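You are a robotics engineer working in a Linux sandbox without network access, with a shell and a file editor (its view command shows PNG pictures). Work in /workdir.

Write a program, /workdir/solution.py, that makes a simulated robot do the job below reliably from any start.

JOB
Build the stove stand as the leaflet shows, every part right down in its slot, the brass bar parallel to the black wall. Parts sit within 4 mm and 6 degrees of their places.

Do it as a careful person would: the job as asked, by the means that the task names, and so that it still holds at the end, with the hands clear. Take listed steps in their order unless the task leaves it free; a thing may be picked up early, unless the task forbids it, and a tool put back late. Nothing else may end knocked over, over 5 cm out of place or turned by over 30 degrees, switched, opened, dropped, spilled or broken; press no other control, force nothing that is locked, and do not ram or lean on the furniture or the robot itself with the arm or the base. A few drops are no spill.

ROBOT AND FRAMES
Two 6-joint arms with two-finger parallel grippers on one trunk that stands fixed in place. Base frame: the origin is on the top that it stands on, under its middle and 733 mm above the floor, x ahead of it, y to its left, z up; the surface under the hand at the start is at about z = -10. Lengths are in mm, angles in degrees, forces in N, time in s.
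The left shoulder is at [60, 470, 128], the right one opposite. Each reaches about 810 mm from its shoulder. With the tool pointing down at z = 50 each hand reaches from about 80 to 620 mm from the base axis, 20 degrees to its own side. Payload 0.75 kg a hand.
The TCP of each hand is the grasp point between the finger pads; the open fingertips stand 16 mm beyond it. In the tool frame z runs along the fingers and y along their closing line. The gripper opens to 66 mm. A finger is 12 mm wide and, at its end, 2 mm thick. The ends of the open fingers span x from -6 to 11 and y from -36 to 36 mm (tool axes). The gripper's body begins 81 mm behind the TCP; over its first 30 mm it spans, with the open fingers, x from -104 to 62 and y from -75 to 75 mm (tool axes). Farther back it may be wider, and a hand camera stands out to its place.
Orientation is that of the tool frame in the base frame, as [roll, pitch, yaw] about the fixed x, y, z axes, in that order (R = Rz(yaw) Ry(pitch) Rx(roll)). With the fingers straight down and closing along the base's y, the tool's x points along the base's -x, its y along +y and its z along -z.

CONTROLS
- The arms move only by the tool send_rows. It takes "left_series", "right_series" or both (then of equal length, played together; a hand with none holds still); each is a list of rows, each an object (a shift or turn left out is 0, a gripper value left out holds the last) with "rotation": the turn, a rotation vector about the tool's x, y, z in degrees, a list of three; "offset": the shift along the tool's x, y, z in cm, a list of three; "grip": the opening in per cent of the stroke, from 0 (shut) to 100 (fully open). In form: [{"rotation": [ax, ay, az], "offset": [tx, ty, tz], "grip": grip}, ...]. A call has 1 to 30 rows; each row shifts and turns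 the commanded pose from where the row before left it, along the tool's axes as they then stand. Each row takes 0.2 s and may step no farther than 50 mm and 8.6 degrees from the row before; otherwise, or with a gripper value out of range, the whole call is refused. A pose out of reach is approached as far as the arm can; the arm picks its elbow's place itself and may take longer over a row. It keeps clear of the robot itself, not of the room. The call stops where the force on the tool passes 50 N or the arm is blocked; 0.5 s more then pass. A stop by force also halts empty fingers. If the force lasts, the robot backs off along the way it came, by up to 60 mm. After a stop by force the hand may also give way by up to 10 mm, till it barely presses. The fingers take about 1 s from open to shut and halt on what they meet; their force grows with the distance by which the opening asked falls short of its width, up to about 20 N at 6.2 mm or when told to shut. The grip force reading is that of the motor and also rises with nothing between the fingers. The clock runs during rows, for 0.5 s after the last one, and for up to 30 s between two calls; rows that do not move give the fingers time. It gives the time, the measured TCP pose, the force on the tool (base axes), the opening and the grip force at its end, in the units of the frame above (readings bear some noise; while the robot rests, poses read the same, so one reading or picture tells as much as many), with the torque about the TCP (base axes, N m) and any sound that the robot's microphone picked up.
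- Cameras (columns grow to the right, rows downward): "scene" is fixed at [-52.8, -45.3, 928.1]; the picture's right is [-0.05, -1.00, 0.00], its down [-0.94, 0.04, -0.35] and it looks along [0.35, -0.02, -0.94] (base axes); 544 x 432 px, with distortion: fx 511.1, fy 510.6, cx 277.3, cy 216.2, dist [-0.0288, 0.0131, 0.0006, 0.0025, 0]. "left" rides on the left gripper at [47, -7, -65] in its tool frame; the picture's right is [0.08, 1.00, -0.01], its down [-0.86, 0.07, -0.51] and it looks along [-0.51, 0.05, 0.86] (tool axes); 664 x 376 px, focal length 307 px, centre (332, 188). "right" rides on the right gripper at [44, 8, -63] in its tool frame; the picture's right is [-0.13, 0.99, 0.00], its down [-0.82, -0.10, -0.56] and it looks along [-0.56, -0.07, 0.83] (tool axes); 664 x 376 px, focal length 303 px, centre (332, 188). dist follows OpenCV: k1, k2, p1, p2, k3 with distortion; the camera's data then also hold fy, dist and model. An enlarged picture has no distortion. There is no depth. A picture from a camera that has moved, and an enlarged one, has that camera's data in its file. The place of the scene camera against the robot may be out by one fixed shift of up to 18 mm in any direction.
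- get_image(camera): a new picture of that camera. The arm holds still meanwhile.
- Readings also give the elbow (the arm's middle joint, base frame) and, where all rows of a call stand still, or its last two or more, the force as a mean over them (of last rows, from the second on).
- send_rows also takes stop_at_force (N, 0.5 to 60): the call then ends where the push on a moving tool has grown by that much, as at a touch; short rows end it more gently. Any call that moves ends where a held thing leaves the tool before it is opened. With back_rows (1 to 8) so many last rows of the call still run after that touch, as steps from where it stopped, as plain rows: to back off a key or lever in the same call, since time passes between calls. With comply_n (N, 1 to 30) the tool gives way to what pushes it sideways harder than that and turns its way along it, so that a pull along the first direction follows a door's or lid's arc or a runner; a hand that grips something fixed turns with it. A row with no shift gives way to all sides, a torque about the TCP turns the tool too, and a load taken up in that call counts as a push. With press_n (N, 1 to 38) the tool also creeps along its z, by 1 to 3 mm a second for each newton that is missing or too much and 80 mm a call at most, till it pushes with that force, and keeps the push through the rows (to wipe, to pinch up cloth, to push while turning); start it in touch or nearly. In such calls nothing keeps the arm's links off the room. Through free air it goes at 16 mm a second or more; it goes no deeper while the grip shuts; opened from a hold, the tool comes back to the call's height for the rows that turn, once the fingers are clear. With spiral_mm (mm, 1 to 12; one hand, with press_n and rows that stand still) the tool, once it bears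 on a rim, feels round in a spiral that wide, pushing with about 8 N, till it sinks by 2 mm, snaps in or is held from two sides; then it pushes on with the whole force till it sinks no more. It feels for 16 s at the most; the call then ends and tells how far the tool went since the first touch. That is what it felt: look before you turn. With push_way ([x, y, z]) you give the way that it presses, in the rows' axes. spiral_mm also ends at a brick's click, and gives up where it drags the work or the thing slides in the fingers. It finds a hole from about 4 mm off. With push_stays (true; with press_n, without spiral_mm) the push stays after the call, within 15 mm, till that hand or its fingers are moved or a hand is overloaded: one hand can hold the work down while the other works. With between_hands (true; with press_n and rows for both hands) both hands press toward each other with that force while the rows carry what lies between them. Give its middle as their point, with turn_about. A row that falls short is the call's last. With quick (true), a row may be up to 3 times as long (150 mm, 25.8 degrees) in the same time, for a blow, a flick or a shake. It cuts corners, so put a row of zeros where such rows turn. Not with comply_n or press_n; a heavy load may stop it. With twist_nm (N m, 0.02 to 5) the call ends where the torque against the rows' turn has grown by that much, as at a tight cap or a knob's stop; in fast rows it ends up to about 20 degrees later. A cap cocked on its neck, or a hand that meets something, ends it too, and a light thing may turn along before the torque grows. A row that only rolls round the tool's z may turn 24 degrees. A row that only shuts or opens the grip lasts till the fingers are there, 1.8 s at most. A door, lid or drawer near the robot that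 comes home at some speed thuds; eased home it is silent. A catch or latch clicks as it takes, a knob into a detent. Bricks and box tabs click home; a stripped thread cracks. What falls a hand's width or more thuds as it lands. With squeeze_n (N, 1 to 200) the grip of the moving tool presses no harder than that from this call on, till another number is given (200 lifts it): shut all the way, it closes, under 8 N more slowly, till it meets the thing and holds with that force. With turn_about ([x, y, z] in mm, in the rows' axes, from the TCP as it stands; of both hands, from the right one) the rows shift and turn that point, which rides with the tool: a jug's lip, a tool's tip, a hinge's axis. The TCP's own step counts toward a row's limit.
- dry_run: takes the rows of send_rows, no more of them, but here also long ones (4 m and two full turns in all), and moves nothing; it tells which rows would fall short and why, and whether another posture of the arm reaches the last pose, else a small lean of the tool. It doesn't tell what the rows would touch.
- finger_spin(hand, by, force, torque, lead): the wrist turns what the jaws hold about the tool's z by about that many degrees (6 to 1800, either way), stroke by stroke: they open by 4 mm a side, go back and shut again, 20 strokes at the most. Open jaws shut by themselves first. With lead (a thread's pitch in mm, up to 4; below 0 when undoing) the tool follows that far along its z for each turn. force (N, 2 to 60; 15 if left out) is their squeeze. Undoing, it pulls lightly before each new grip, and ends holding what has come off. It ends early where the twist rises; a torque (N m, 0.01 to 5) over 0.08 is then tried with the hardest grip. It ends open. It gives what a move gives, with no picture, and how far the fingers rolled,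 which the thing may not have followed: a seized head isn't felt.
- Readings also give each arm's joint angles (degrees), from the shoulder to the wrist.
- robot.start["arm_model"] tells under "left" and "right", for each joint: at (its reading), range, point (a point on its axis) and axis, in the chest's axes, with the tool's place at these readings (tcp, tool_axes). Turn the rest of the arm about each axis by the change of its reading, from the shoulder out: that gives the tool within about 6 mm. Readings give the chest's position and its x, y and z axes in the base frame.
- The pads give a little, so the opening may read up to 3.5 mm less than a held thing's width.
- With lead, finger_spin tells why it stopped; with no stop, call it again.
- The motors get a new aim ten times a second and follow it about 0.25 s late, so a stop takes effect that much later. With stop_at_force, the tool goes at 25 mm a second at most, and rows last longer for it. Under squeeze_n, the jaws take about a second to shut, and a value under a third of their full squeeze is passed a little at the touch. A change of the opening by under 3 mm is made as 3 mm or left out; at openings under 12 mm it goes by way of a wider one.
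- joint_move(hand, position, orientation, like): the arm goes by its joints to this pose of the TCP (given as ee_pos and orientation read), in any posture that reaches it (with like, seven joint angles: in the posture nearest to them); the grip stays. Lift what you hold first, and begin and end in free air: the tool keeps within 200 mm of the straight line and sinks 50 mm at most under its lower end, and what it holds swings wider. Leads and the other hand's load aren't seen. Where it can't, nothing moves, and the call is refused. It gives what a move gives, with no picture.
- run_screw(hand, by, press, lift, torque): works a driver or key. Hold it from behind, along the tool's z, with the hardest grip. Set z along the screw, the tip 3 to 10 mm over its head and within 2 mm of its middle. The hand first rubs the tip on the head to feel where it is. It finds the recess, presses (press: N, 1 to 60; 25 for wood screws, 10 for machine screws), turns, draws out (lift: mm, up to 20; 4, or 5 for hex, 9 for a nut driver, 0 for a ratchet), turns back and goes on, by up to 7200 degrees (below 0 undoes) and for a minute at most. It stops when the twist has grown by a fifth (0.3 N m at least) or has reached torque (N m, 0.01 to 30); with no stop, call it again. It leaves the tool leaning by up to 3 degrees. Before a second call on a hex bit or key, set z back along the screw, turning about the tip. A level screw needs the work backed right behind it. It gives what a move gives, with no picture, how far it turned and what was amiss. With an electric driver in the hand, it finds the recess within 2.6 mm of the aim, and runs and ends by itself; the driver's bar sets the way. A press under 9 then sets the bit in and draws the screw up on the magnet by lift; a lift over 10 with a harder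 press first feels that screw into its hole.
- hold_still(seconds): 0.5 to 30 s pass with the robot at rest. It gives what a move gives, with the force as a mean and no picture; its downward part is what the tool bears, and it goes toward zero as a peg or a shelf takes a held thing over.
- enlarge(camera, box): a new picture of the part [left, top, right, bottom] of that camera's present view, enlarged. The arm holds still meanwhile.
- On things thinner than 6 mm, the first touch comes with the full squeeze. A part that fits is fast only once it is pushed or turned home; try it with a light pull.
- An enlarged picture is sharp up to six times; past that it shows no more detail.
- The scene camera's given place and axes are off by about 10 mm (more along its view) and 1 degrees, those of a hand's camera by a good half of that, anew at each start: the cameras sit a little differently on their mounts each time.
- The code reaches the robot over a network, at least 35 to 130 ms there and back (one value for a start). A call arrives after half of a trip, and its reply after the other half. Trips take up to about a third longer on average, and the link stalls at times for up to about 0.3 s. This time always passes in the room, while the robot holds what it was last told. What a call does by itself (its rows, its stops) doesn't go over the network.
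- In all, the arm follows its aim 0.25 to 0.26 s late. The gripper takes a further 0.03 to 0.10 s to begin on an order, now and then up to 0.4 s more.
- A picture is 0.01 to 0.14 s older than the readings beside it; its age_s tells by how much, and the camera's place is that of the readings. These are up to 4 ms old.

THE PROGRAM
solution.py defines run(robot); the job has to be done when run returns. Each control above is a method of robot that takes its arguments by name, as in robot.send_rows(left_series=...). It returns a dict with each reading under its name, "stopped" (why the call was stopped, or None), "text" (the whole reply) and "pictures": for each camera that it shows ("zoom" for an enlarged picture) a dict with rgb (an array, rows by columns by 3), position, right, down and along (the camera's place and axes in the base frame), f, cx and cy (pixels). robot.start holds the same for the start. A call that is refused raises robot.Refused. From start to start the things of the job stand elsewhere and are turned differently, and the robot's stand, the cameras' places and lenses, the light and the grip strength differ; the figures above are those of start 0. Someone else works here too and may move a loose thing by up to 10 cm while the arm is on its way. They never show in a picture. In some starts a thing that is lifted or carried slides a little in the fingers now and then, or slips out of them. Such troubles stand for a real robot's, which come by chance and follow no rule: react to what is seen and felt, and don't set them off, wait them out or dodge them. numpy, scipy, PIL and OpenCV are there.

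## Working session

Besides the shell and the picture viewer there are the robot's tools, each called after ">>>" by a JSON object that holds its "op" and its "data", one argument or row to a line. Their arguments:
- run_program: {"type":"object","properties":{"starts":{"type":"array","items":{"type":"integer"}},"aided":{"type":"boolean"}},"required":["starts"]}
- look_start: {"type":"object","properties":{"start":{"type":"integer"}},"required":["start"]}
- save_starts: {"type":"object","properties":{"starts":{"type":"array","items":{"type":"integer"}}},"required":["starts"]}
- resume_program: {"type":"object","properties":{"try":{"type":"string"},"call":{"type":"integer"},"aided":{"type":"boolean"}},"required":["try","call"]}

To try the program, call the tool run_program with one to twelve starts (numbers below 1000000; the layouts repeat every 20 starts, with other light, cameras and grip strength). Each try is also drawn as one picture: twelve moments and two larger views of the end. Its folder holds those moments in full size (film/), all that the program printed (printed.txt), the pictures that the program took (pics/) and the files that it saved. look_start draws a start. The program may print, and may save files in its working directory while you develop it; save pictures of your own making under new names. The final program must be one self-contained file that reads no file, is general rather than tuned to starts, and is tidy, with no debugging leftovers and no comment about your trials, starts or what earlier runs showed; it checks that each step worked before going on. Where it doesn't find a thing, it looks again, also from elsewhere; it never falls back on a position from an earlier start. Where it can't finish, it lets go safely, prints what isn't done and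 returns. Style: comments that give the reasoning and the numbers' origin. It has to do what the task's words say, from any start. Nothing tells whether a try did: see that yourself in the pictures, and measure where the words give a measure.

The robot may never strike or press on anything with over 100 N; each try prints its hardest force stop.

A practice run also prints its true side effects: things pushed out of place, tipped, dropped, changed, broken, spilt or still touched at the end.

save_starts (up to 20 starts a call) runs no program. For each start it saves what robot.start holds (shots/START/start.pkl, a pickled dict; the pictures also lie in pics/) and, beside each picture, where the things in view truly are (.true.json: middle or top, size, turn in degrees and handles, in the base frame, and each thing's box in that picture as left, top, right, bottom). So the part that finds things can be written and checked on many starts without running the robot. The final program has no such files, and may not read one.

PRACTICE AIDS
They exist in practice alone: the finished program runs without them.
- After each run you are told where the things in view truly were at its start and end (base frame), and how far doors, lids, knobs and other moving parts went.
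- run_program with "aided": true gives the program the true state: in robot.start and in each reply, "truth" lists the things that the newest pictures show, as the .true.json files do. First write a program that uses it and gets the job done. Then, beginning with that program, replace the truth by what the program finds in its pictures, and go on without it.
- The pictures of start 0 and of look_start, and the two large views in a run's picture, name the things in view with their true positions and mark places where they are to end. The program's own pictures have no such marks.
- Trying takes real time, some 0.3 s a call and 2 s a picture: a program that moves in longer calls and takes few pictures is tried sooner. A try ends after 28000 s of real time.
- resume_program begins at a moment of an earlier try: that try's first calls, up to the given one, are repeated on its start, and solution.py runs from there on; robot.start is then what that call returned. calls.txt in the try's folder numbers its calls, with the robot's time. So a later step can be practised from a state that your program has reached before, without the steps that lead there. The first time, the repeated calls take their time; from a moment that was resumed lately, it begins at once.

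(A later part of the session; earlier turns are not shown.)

>>> {"op": "run_program", "data": {
  "starts": [160,161,167,168,169,170,171,172,173,174,178,179]
}}

```text
start 160: the program ran to its end; ended at 786 s after 455 calls; force stops 0; side effects: none; picture: runs/039_start160/film.png
truly, at the start (base frame, mm): cast foot middle [267.0, -64.0, 1.0], turned 10.0 degrees; priming dish middle [171.0, 223.0, -3.0], turned 68.0 degrees; purple burner middle [170.0, 85.0, 6.0], turned 158.0 degrees; grooved post middle [365.0, 221.0, 36.0], turned 96.0 degrees; grooved post middle [369.0, 178.0, 36.0], turned 96.0 degrees; grooved post middle [373.0, 135.0, 36.0], turned -172.0 degrees; grooved post middle [378.0, 91.0, 36.0], turned -82.0 degrees; vented wall middle [348.0, -411.0, 26.0], turned 164.0 degrees; vented wall middle [357.0, -379.0, 26.0], turned 164.0 degrees; vented wall middle [366.0, -347.0, 26.0], turned 164.0 degrees; port wall middle [375.0, -317.0, 26.0], turned 164.0 degrees; brass cross bar middle [394.0, -252.0, 10.0], turned 164.0 degrees; steel cross bar middle [385.0, -284.0, 10.0], turned 164.0 degrees; post holder middle [371.0, 156.0, 0.0], turned -84.0 degrees; leaflet middle [538.0, 54.0, 115.0], turned -91.0 degrees; plate holder middle [371.0, -331.0, -1.0], turned -106.0 degrees
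truly, at the end (base frame, mm): cast foot middle [263.0, -43.0, 1.0], turned 20.0 degrees; priming dish middle [263.0, -43.0, 13.0], turned -177.0 degrees; purple burner middle [264.0, -43.0, 23.0], turned 148.0 degrees; grooved post middle [322.0, -70.0, 35.0], turned 20.0 degrees; grooved post middle [236.0, -101.0, 35.0], turned 110.0 degrees; grooved post middle [205.0, -16.0, 35.0], turned -160.0 degrees; grooved post middle [290.0, 15.0, 35.0], turned -69.0 degrees; vented wall middle [306.0, -28.0, 42.0], turned -70.0 degrees; vented wall middle [247.0, -1.0, 42.0], turned -160.0 degrees; vented wall middle [279.0, -86.0, 42.0], turned -159.0 degrees; port wall middle [220.0, -60.0, 42.0], turned -70.0 degrees; brass cross bar middle [264.0, -44.0, 72.0], turned -70.0 degrees; steel cross bar middle [264.0, -44.0, 72.0], turned -160.0 degrees; plate holder middle [367.0, -341.0, -1.0], turned -107.0 degrees; post holder middle [364.0, 165.0, 0.0], turned -84.0 degrees
The stand is built.

start 161: the program ran to its end; ended at 909 s after 536 calls; force stops 0; side effects: none; picture: runs/039_start161/film.png
truly, at the start (base frame, mm): cast foot middle [421.0, -88.0, 5.0], turned -92.0 degrees; priming dish middle [223.0, 110.0, 0.0], turned 136.0 degrees; purple burner middle [201.0, 9.0, 12.0], turned 35.0 degrees; grooved post middle [403.0, 249.0, 51.0], turned 97.0 degrees; grooved post middle [410.0, 192.0, 51.0], turned -80.0 degrees; grooved post middle [417.0, 135.0, 51.0], turned -80.0 degrees; grooved post middle [423.0, 78.0, 51.0], turned 97.0 degrees; vented wall middle [257.0, -464.0, 38.0], turned 163.0 degrees; vented wall middle [270.0, -423.0, 38.0], turned 163.0 degrees; vented wall middle [283.0, -381.0, 38.0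], turned 163.0 degrees; port wall middle [295.0, -342.0, 38.0], turned 163.0 degrees; brass cross bar middle [321.0, -257.0, 18.0], turned 163.0 degrees; steel cross bar middle [309.0, -298.0, 18.0], turned -17.0 degrees; post holder middle [413.0, 163.0, 4.0], turned -83.0 degrees; plate holder middle [289.0, -360.0, 3.0], turned -107.0 degrees; leaflet middle [693.0, 9.0, 134.0], turned -104.0 degrees
truly, at the end (base frame, mm): cast foot middle [201.0, -22.0, 5.0], turned -136.0 degrees; priming dish middle [202.0, -23.0, 21.0], turned 175.0 degrees; purple burner middle [202.0, -24.0, 35.0], turned -10.0 degrees; grooved post middle [200.0, -107.0, 50.0], turned -137.0 degrees; grooved post middle [117.0, -21.0, 50.0], turned 44.0 degrees; grooved post middle [285.0, -24.0, 50.0], turned 44.0 degrees; grooved post middle [203.0, 61.0, 50.0], turned 134.0 degrees; vented wall middle [244.0, 19.0, 59.0], turned 134.0 degrees; vented wall middle [161.0, 20.0, 59.0], turned -136.0 degrees; vented wall middle [243.0, -66.0, 59.0], turned -136.0 degrees; port wall middle [160.0, -64.0, 59.0], turned -46.0 degrees; brass cross bar middle [201.0, -23.0, 98.0], turned -46.0 degrees; steel cross bar middle [201.0, -23.0, 98.0], turned 45.0 degrees; plate holder middle [288.0, -364.0, 3.0], turned -107.0 degrees; post holder middle [413.0, 169.0, 4.0], turned -83.0 degrees
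The stand is built.

start 167: the program ran to its end; ended at 781 s after 457 calls; force stops 0; side effects: none; picture: runs/039_start167/film.png
truly, at the start (base frame, mm): cast foot middle [193.0, -54.0, 11.0], turned -167.0 degrees; priming dish middle [317.0, 187.0, 6.0], turned -123.0 degrees; purple burner middle [576.0, 395.0, 17.0], turned -70.0 degrees; grooved post middle [452.0, 181.0, 54.0], turned 104.0 degrees; grooved post middle [470.0, 130.0, 54.0], turned 110.0 degrees; grooved post middle [489.0, 80.0, 54.0], turned -63.0 degrees; grooved post middle [508.0, 29.0, 54.0], turned 110.0 degrees; vented wall middle [425.0, -332.0, 42.0], turned 5.0 degrees; vented wall middle [421.0, -291.0, 42.0], turned -174.0 degrees; vented wall middle [417.0, -250.0, 42.0], turned -174.0 degrees; port wall middle [413.0, -209.0, 42.0], turned -174.0 degrees; brass cross bar middle [405.0, -128.0, 22.0], turned -174.0 degrees; steel cross bar middle [409.0, -168.0, 22.0], turned 6.0 degrees; post holder middle [480.0, 105.0, 9.0], turned -70.0 degrees; plate holder middle [415.0, -230.0, 8.0], turned -84.0 degrees; leaflet middle [673.0, -62.0, 131.0], turned -100.0 degrees
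truly, at the end (base frame, mm): cast foot middle [193.0, -54.0, 11.0], turned -167.0 degrees; priming dish middle [193.0, -55.0, 26.0], turned -171.0 degrees; purple burner middle [194.0, -54.0, 39.0], turned -153.0 degrees; grooved post middle [261.0, -96.0, 53.0], turned 104.0 degrees; grooved post middle [151.0, -122.0, 53.0], turned 102.0 degrees; grooved post middle [235.0, 14.0, 53.0], turned -166.0 degrees; grooved post middle [125.0, -13.0, 53.0], turned 13.0 degrees; vented wall middle [180.0, 0.0, 61.0], turned 14.0 degrees; vented wall middle [248.0, -42.0, 61.0], turned -77.0 degrees; vented wall middle [206.0, -109.0, 61.0], turned -167.0 degrees; port wall middle [138.0, -68.0, 61.0], turned -77.0 degrees; brass cross bar middle [194.0, -55.0, 98.0], turned -77.0 degrees; steel cross bar middle [194.0, -55.0, 98.0], turned 14.0 degrees; plate holder middle [415.0, -230.0, 8.0], turned -84.0 degrees
The stand is built.

start 168: the program ran to its end; ended at 870 s after 529 calls; force stops 0; side effects: none; picture: runs/039_start168/film.png
truly, at the start (base frame, mm): cast foot middle [340.0, 83.0, 9.0], turned 101.0 degrees; priming dish middle [214.0, 203.0, 6.0], turned -167.0 degrees; purple burner middle [253.0, 351.0, 14.0], turned 162.0 degrees; grooved post middle [427.0, 334.0, 45.0], turned 78.0 degrees; grooved post middle [417.0, 291.0, 45.0], turned 78.0 degrees; grooved post middle [408.0, 248.0, 45.0], turned 78.0 degrees; grooved post middle [399.0, 204.0, 45.0], turned 78.0 degrees; vented wall middle [383.0, -238.0, 35.0], turned -178.0 degrees; vented wall middle [382.0, -204.0, 35.0], turned -178.0 degrees; vented wall middle [381.0, -170.0, 35.0], turned -178.0 degrees; port wall middle [380.0, -138.0, 35.0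], turned -178.0 degrees; brass cross bar middle [377.0, -70.0, 19.0], turned -178.0 degrees; steel cross bar middle [378.0, -103.0, 19.0], turned -178.0 degrees; plate holder middle [380.0, -154.0, 7.0], turned -88.0 degrees; post holder middle [413.0, 269.0, 8.0], turned -102.0 degrees; leaflet middle [595.0, 59.0, 116.0], turned -80.0 degrees
truly, at the end (base frame, mm): cast foot middle [224.0, -17.0, 9.0], turned 174.0 degrees; priming dish middle [224.0, -16.0, 21.0], turned -77.0 degrees; purple burner middle [223.0, -16.0, 32.0], turned -143.0 degrees; grooved post middle [174.0, -59.0, 44.0], turned -6.0 degrees; grooved post middle [183.0, 33.0, 44.0], turned 84.0 degrees; grooved post middle [274.0, 24.0, 44.0], turned -5.0 degrees; grooved post middle [265.0, -67.0, 44.0], turned -96.0 degrees; vented wall middle [229.0, 29.0, 51.0], turned -6.0 degrees; vented wall middle [270.0, -22.0, 51.0], turned -96.0 degrees; vented wall middle [219.0, -63.0, 51.0], turned 174.0 degrees; port wall middle [178.0, -13.0, 51.0], turned -95.0 degrees; brass cross bar middle [225.0, -18.0, 81.0], turned -96.0 degrees; steel cross bar middle [225.0, -17.0, 81.0], turned 175.0 degrees; post holder middle [408.0, 272.0, 8.0], turned -102.0 degrees; plate holder middle [377.0, -166.0, 7.0], turned -88.0 degrees
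The stand is built.

start 169: the program ran to its end; ended at 878 s after 520 calls; force stops 0; side effects: none; picture: runs/039_start169/film.png
truly, at the start (base frame, mm): cast foot middle [213.0, -1.0, 11.0], turned -172.0 degrees; priming dish middle [361.0, -5.0, 7.0], turned -85.0 degrees; purple burner middle [267.0, 259.0, 16.0], turned -93.0 degrees; grooved post middle [398.0, 334.0, 48.0], turned 87.0 degrees; grooved post middle [396.0, 288.0, 48.0], turned 87.0 degrees; grooved post middle [394.0, 242.0, 48.0], turned 87.0 degrees; grooved post middle [391.0, 196.0, 48.0], turned 87.0 degrees; vented wall middle [306.0, -318.0, 37.0], turned -168.0 degrees; vented wall middle [298.0, -283.0, 37.0], turned -168.0 degrees; vented wall middle [291.0, -249.0, 37.0], turned -168.0 degrees; port wall middle [284.0, -217.0, 37.0], turned -168.0 degrees; brass cross bar middle [269.0, -147.0, 21.0], turned -168.0 degrees; steel cross bar middle [276.0, -181.0, 21.0], turned -168.0 degrees; post holder middle [395.0, 265.0, 10.0], turned -93.0 degrees; plate holder middle [287.0, -232.0, 9.0], turned -78.0 degrees; leaflet middle [558.0, -17.0, 130.0], turned -95.0 degrees
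truly, at the end (base frame, mm): cast foot middle [213.0, -1.0, 11.0], turned -172.0 degrees; priming dish middle [213.0, -2.0, 24.0], turned -48.0 degrees; purple burner middle [214.0, -2.0, 35.0], turned -115.0 degrees; grooved post middle [268.0, -41.0, 47.0], turned 9.0 degrees; grooved post middle [173.0, -55.0, 47.0], turned 8.0 degrees; grooved post middle [253.0, 54.0, 47.0], turned 8.0 degrees; grooved post middle [159.0, 40.0, 47.0], turned 9.0 degrees; vented wall middle [205.0, 47.0, 54.0], turned 9.0 degrees; vented wall middle [260.0, 8.0, 54.0], turned -82.0 degrees; vented wall middle [220.0, -48.0, 54.0], turned -171.0 degrees; port wall middle [165.0, -8.0, 54.0], turned -82.0 degrees; brass cross bar middle [212.0, 0.0, 85.0], turned -81.0 degrees; steel cross bar middle [212.0, 0.0, 85.0], turned -170.0 degrees; post holder middle [395.0, 264.0, 10.0], turned -93.0 degrees; plate holder middle [288.0, -232.0, 9.0], turned -78.0 degrees
The stand is built.

start 170: the program ran to its end; ended at 811 s after 477 calls; force stops 0; side effects: none; picture: runs/039_start170/film.png
truly, at the start (base frame, mm): cast foot middle [285.0, -26.0, 6.0], turned -69.0 degrees; priming dish middle [157.0, 220.0, 2.0], turned 36.0 degrees; purple burner middle [120.0, 23.0, 11.0], turned 19.0 degrees; grooved post middle [367.0, 311.0, 42.0], turned 79.0 degrees; grooved post middle [362.0, 267.0, 42.0], turned 83.0 degrees; grooved post middle [357.0, 223.0, 42.0], turned 83.0 degrees; grooved post middle [351.0, 178.0, 42.0], turned 83.0 degrees; vented wall middle [144.0, -344.0, 32.0], turned -179.0 degrees; vented wall middle [143.0, -311.0, 32.0], turned -179.0 degrees; vented wall middle [142.0, -277.0, 32.0], turned -179.0 degrees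; port wall middle [141.0, -244.0, 32.0], turned -179.0 degrees; brass cross bar middle [140.0, -175.0, 15.0], turned -179.0 degrees; steel cross bar middle [140.0, -209.0, 15.0], turned -179.0 degrees; leaflet middle [512.0, -115.0, 118.0], turned -101.0 degrees; post holder middle [359.0, 245.0, 5.0], turned -97.0 degrees; plate holder middle [142.0, -260.0, 4.0], turned -89.0 degrees
truly, at the end (base frame, mm): cast foot middle [284.0, -26.0, 6.0], turned -69.0 degrees; priming dish middle [284.0, -25.0, 18.0], turned 62.0 degrees; purple burner middle [284.0, -25.0, 29.0], turned 9.0 degrees; grooved post middle [344.0, -52.0, 41.0], turned 21.0 degrees; grooved post middle [258.0, -86.0, 41.0], turned 20.0 degrees; grooved post middle [311.0, 34.0, 41.0], turned 22.0 degrees; grooved post middle [224.0, 1.0, 41.0], turned 22.0 degrees; vented wall middle [302.0, -69.0, 48.0], turned -158.0 degrees; vented wall middle [268.0, 17.0, 48.0], turned 22.0 degrees; vented wall middle [327.0, -8.0, 48.0], turned -69.0 degrees; port wall middle [242.0, -42.0, 48.0], turned -69.0 degrees; brass cross bar middle [285.0, -25.0, 78.0], turned -69.0 degrees; steel cross bar middle [285.0, -24.0, 78.0], turned -159.0 degrees; post holder middle [354.0, 246.0, 5.0], turned -97.0 degrees; plate holder middle [142.0, -264.0, 4.0], turned -89.0 degrees
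The stand is built.

start 171: the program ran to its end; ended at 780 s after 475 calls; force stops 0; side effects: none; picture: runs/039_start171/film.png
truly, at the start (base frame, mm): cast foot middle [439.0, -70.0, 3.0], turned -114.0 degrees; priming dish middle [205.0, 181.0, -1.0], turned -153.0 degrees; purple burner middle [465.0, 371.0, 9.0], turned 177.0 degrees; grooved post middle [569.0, 194.0, 44.0], turned 152.0 degrees; grooved post middle [543.0, 151.0, 44.0], turned -31.0 degrees; grooved post middle [517.0, 108.0, 44.0], turned 59.0 degrees; grooved post middle [491.0, 66.0, 44.0], turned -28.0 degrees; vented wall middle [399.0, -416.0, 32.0], turned -175.0 degrees; vented wall middle [395.0, -378.0, 32.0], turned -176.0 degrees; vented wall middle [392.0, -340.0, 32.0], turned -175.0 degrees; port wall middle [389.0, -304.0, 32.0], turned -175.0 degrees; brass cross bar middle [383.0, -226.0, 14.0], turned -175.0 degrees; steel cross bar middle [386.0, -264.0, 14.0], turned -175.0 degrees; plate holder middle [391.0, -321.0, 1.0], turned -85.0 degrees; post holder middle [530.0, 130.0, 2.0], turned -121.0 degrees; leaflet middle [725.0, -10.0, 118.0], turned -94.0 degrees
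truly, at the end (base frame, mm): cast foot middle [314.0, -35.0, 3.0], turned -154.0 degrees; priming dish middle [314.0, -36.0, 17.0], turned -29.0 degrees; purple burner middle [314.0, -37.0, 29.0], turned -76.0 degrees; grooved post middle [383.0, -59.0, 43.0], turned 116.0 degrees; grooved post middle [289.0, -104.0, 43.0], turned -64.0 degrees; grooved post middle [339.0, 35.0, 43.0], turned 26.0 degrees; grooved post middle [244.0, -10.0, 43.0], turned -65.0 degrees; vented wall middle [361.0, -12.0, 50.0], turned 116.0 degrees; vented wall middle [291.0, 11.0, 50.0], turned 26.0 degrees; vented wall middle [336.0, -83.0, 50.0], turned -155.0 degrees; port wall middle [266.0, -58.0, 50.0], turned -65.0 degrees; brass cross bar middle [314.0, -35.0, 84.0], turned -65.0 degrees; steel cross bar middle [314.0, -35.0, 84.0], turned -154.0 degrees; plate holder middle [388.0, -326.0, 1.0], turned -85.0 degrees
The stand is built.

start 172: the program ran to its end; ended at 744 s after 439 calls; force stops 0; side effects: none; picture: runs/039_start172/film.png
truly, at the start (base frame, mm): cast foot middle [240.0, 3.0, 4.0], turned 105.0 degrees; priming dish middle [-50.0, 280.0, 1.0], turned 109.0 degrees; purple burner middle [107.0, -4.0, 10.0], turned -16.0 degrees; grooved post middle [226.0, 343.0, 42.0], turned 93.0 degrees; grooved post middle [229.0, 297.0, 42.0], turned 93.0 degrees; grooved post middle [231.0, 250.0, 42.0], turned -81.0 degrees; grooved post middle [234.0, 204.0, 42.0], turned 93.0 degrees; vented wall middle [374.0, -293.0, 31.0], turned -152.0 degrees; vented wall middle [357.0, -262.0, 31.0], turned -152.0 degrees; vented wall middle [340.0, -231.0, 31.0], turned -152.0 degrees; port wall middle [324.0, -201.0, 31.0],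 turned -152.0 degrees; brass cross bar middle [290.0, -137.0, 15.0], turned -152.0 degrees; steel cross bar middle [307.0, -169.0, 15.0], turned -152.0 degrees; leaflet middle [474.0, 98.0, 125.0], turned -75.0 degrees; plate holder middle [332.0, -215.0, 3.0], turned -62.0 degrees; post holder middle [230.0, 274.0, 3.0], turned -87.0 degrees
truly, at the end (base frame, mm): cast foot middle [240.0, 3.0, 4.0], turned 105.0 degrees; priming dish middle [239.0, 2.0, 17.0], turned 176.0 degrees; purple burner middle [239.0, 3.0, 29.0], turned 28.0 degrees; grooved post middle [180.0, 37.0, 41.0], turned 15.0 degrees; grooved post middle [274.0, 63.0, 41.0], turned 105.0 degrees; grooved post middle [299.0, -31.0, 41.0], turned -75.0 degrees; grooved post middle [205.0, -56.0, 41.0], turned 105.0 degrees; vented wall middle [227.0, 49.0, 48.0], turned 15.0 degrees; vented wall middle [286.0, 16.0, 48.0], turned 105.0 degrees; vented wall middle [253.0, -44.0, 48.0], turned -165.0 degrees; port wall middle [193.0, -10.0, 48.0], turned -75.0 degrees; brass cross bar middle [240.0, 3.0, 80.0], turned -74.0 degrees; steel cross bar middle [240.0, 3.0, 80.0], turned -165.0 degrees; post holder middle [229.0, 274.0, 3.0], turned -87.0 degrees; plate holder middle [334.0, -219.0, 3.0], turned -61.0 degrees
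The stand is built.

start 173: the program ran to its end; ended at 891 s after 535 calls; force stops 0; side effects: none; picture: runs/039_start173/film.png
truly, at the start (base frame, mm): cast foot middle [408.0, -60.0, 5.0], turned -93.0 degrees; priming dish middle [224.0, -74.0, 1.0], turned -83.0 degrees; purple burner middle [271.0, 376.0, 10.0], turned -78.0 degrees; grooved post middle [254.0, 275.0, 43.0], turned 179.0 degrees; grooved post middle [255.0, 228.0, 43.0], turned 91.0 degrees; grooved post middle [255.0, 181.0, 43.0], turned -95.0 degrees; grooved post middle [256.0, 134.0, 43.0], turned 177.0 degrees; vented wall middle [405.0, -414.0, 32.0], turned 169.0 degrees; vented wall middle [412.0, -379.0, 32.0], turned 169.0 degrees; vented wall middle [419.0, -344.0, 32.0], turned 169.0 degrees; port wall middle [426.0, -309.0, 32.0], turned 169.0 degrees; brass cross bar middle [440.0, -239.0, 15.0], turned 169.0 degrees; steel cross bar middle [433.0, -274.0, 15.0], turned 169.0 degrees; post holder middle [255.0, 204.0, 4.0], turned -89.0 degrees; plate holder middle [423.0, -326.0, 3.0], turned -101.0 degrees; leaflet middle [617.0, 11.0, 120.0], turned -92.0 degrees
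truly, at the end (base frame, mm): cast foot middle [341.0, -11.0, 5.0], turned -76.0 degrees; priming dish middle [342.0, -11.0, 18.0], turned -71.0 degrees; purple burner middle [342.0, -12.0, 29.0], turned 57.0 degrees; grooved post middle [282.0, 25.0, 42.0], turned 103.0 degrees; grooved post middle [305.0, -69.0, 42.0], turned -76.0 degrees; grooved post middle [377.0, 48.0, 42.0], turned -76.0 degrees; grooved post middle [400.0, -47.0, 42.0], turned 13.0 degrees; vented wall middle [328.0, 36.0, 49.0], turned 14.0 degrees; vented wall middle [388.0, 1.0, 49.0], turned 104.0 degrees; vented wall middle [351.0, -58.0, 49.0], turned -166.0 degrees; port wall middle [293.0, -21.0, 49.0], turned -76.0 degrees; brass cross bar middle [339.0, -10.0, 80.0], turned -76.0 degrees; steel cross bar middle [340.0, -10.0, 80.0], turned -166.0 degrees; plate holder middle [422.0, -328.0, 3.0], turned -101.0 degrees; post holder middle [253.0, 206.0, 4.0], turned -90.0 degrees
The stand is built.

start 174: the program ran to its end; ended at 974 s after 555 calls; force stops 0; side effects: none; picture: runs/039_start174/film.png
truly, at the start (base frame, mm): cast foot middle [216.0, -110.0, 8.0], turned 34.0 degrees; priming dish middle [372.0, -136.0, 4.0], turned 53.0 degrees; purple burner middle [444.0, -51.0, 14.0], turned -9.0 degrees; grooved post middle [283.0, 196.0, 49.0], turned -12.0 degrees; grooved post middle [271.0, 147.0, 49.0], turned 77.0 degrees; grooved post middle [260.0, 98.0, 49.0], turned 75.0 degrees; grooved post middle [248.0, 49.0, 49.0], turned 74.0 degrees; vented wall middle [235.0, -540.0, 37.0], turned 169.0 degrees; vented wall middle [242.0, -502.0, 37.0], turned 169.0 degrees; vented wall middle [249.0, -465.0, 37.0], turned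 169.0 degrees; port wall middle [256.0, -427.0, 37.0], turned 169.0 degrees; brass cross bar middle [271.0, -352.0, 19.0], turned 169.0 degrees; steel cross bar middle [263.0, -390.0, 19.0], turned 169.0 degrees; post holder middle [266.0, 123.0, 7.0], turned -103.0 degrees; plate holder middle [253.0, -446.0, 6.0], turned -101.0 degrees; leaflet middle [622.0, -105.0, 127.0], turned -88.0 degrees
truly, at the end (base frame, mm): cast foot middle [149.0, -63.0, 8.0], turned 28.0 degrees; priming dish middle [149.0, -64.0, 22.0], turned -6.0 degrees; purple burner middle [149.0, -64.0, 34.0], turned -10.0 degrees; grooved post middle [220.0, -84.0, 48.0], turned 118.0 degrees; grooved post middle [78.0, -42.0, 48.0], turned 118.0 degrees; grooved post middle [170.0, 8.0, 48.0], turned 118.0 degrees; grooved post middle [128.0, -134.0, 48.0], turned 118.0 degrees; vented wall middle [174.0, -110.0, 55.0], turned -152.0 degrees; vented wall middle [124.0, -18.0, 55.0], turned -152.0 degrees; vented wall middle [195.0, -39.0, 55.0], turned -62.0 degrees; port wall middle [103.0, -88.0, 55.0], turned 119.0 degrees; brass cross bar middle [150.0, -64.0, 89.0], turned -62.0 degrees; steel cross bar middle [150.0, -63.0, 89.0], turned -153.0 degrees; plate holder middle [252.0, -449.0, 6.0], turned -101.0 degrees
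The stand is built.

start 178: the program ran to its end; ended at 802 s after 479 calls; force stops 0; side effects: none; picture: runs/039_start178/film.png
truly, at the start (base frame, mm): cast foot middle [297.0, 5.0, 7.0], turned 167.0 degrees; priming dish middle [219.0, 399.0, 3.0], turned -112.0 degrees; purple burner middle [107.0, 228.0, 12.0], turned -51.0 degrees; grooved post middle [369.0, 271.0, 44.0], turned 157.0 degrees; grooved post middle [350.0, 230.0, 44.0], turned 68.0 degrees; grooved post middle [331.0, 189.0, 44.0], turned 65.0 degrees; grooved post middle [311.0, 147.0, 44.0], turned 65.0 degrees; vented wall middle [281.0, -306.0, 33.0], turned -168.0 degrees; vented wall middle [274.0, -272.0, 33.0], turned -168.0 degrees; vented wall middle [267.0, -238.0, 33.0], turned -168.0 degrees; port wall middle [261.0, -206.0, 33.0], turned -168.0 degrees; brass cross bar middle [247.0, -136.0, 17.0], turned -168.0 degrees; steel cross bar middle [254.0, -170.0, 17.0], turned -168.0 degrees; post holder middle [340.0, 209.0, 6.0], turned -115.0 degrees; plate holder middle [264.0, -221.0, 5.0], turned -78.0 degrees; leaflet middle [586.0, 133.0, 120.0], turned -88.0 degrees
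truly, at the end (base frame, mm): cast foot middle [288.0, -16.0, 7.0], turned 171.0 degrees; priming dish middle [289.0, -15.0, 20.0], turned 146.0 degrees; purple burner middle [289.0, -14.0, 31.0], turned -30.0 degrees; grooved post middle [327.0, -70.0, 43.0], turned -99.0 degrees; grooved post middle [234.0, -55.0, 43.0], turned -9.0 degrees; grooved post middle [342.0, 23.0, 43.0], turned -9.0 degrees; grooved post middle [249.0, 38.0, 43.0], turned -10.0 degrees; vented wall middle [296.0, 30.0, 50.0], turned -9.0 degrees; vented wall middle [335.0, -24.0, 50.0], turned -99.0 degrees; vented wall middle [281.0, -62.0, 50.0], turned 171.0 degrees; port wall middle [242.0, -8.0, 50.0], turned -100.0 degrees; brass cross bar middle [288.0, -16.0, 81.0], turned -99.0 degrees; steel cross bar middle [289.0, -16.0, 81.0], turned 170.0 degrees; post holder middle [334.0, 213.0, 6.0], turned -114.0 degrees; plate holder middle [263.0, -223.0, 5.0], turned -79.0 degrees
The stand is built.

start 179: the program ran to its end; ended at 844 s after 496 calls; force stops 0; side effects: none; picture: runs/039_start179/film.png
truly, at the start (base frame, mm): cast foot middle [331.0, 6.0, 7.0], turned 158.0 degrees; priming dish middle [180.0, 70.0, 3.0], turned 142.0 degrees; purple burner middle [318.0, 395.0, 13.0], turned 136.0 degrees; grooved post middle [376.0, 308.0, 47.0], turned 89.0 degrees; grooved post middle [376.0, 258.0, 47.0], turned -177.0 degrees; grooved post middle [375.0, 209.0, 47.0], turned 89.0 degrees; grooved post middle [374.0, 159.0, 47.0], turned 89.0 degrees; vented wall middle [261.0, -337.0, 36.0], turned -170.0 degrees; vented wall middle [255.0, -300.0, 36.0], turned -170.0 degrees; vented wall middle [248.0, -263.0, 36.0], turned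 -170.0 degrees; port wall middle [242.0, -227.0, 36.0], turned -170.0 degrees; brass cross bar middle [228.0, -151.0, 18.0], turned -170.0 degrees; steel cross bar middle [235.0, -188.0, 18.0], turned -170.0 degrees; post holder middle [375.0, 234.0, 6.0], turned -91.0 degrees; plate holder middle [245.0, -244.0, 5.0], turned -80.0 degrees; leaflet middle [596.0, -36.0, 131.0], turned -83.0 degrees
truly, at the end (base frame, mm): cast foot middle [271.0, -27.0, 7.0], turned 165.0 degrees; priming dish middle [271.0, -27.0, 21.0], turned 162.0 degrees; purple burner middle [271.0, -27.0, 33.0], turned -59.0 degrees; grooved post middle [307.0, -91.0, 46.0], turned 165.0 degrees; grooved post middle [207.0, -64.0, 46.0], turned -15.0 degrees; grooved post middle [333.0, 9.0, 46.0], turned -14.0 degrees; grooved post middle [234.0, 36.0, 46.0], turned -15.0 degrees; vented wall middle [284.0, 22.0, 54.0], turned -15.0 degrees; vented wall middle [321.0, -40.0, 54.0], turned -105.0 degrees; vented wall middle [257.0, -78.0, 54.0], turned 165.0 degrees; port wall middle [221.0, -13.0, 54.0], turned -104.0 degrees; brass cross bar middle [271.0, -27.0, 87.0], turned -105.0 degrees; steel cross bar middle [271.0, -26.0, 87.0], turned 165.0 degrees; plate holder middle [245.0, -250.0, 5.0], turned -80.0 degrees; post holder middle [375.0, 232.0, 6.0], turned -91.0 degrees
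The stand is built.
```

```bash
cd /workdir && cp -r src old/src039 2>/dev/null; cat final.sh; ./final.sh; wc -l solution.py; python3 dev/lint.py; grep TROUBLE runs/039_*/log.txt | head -30
```

```text
#!/bin/sh
cd /workdir && cat src/*.py | grep -vE '^\s*(if best\.arm: )?(note|show|checkpoint)\(' > solution.py && python3 -m py_compile solution.py && wc -l solution.py
2230 solution.py
2230 solution.py
unused def run
nodoc misfit 9
undefined set()
word 184 # as a whole and is found at run time. Each thing's origin is the middle of its underside.
word 620 # behind, as the readings show. The run-up to a pose is longer than that lag in each joint.
word 2195 """Looks the whole stand over, as a later step may have disturbed an earlier part."""
runs/039_start169/log.txt:[338] TROUBLE the red wall isn't right down in its place
runs/039_start169/log.txt:[346] TROUBLE the left arm didn't get through
runs/039_start170/log.txt:[392] TROUBLE stopped in row 3 (right hand): the held thing left the tool
runs/039_start172/log.txt:[96] TROUBLE stopped in row 30 (left hand): the held thing left the tool
runs/039_start173/log.txt:[367] TROUBLE the red wall isn't right down in its place
runs/039_start174/log.txt:[94] TROUBLE the foot isn't where it should be
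runs/039_start174/log.txt:[257] TROUBLE the post doesn't go in
```

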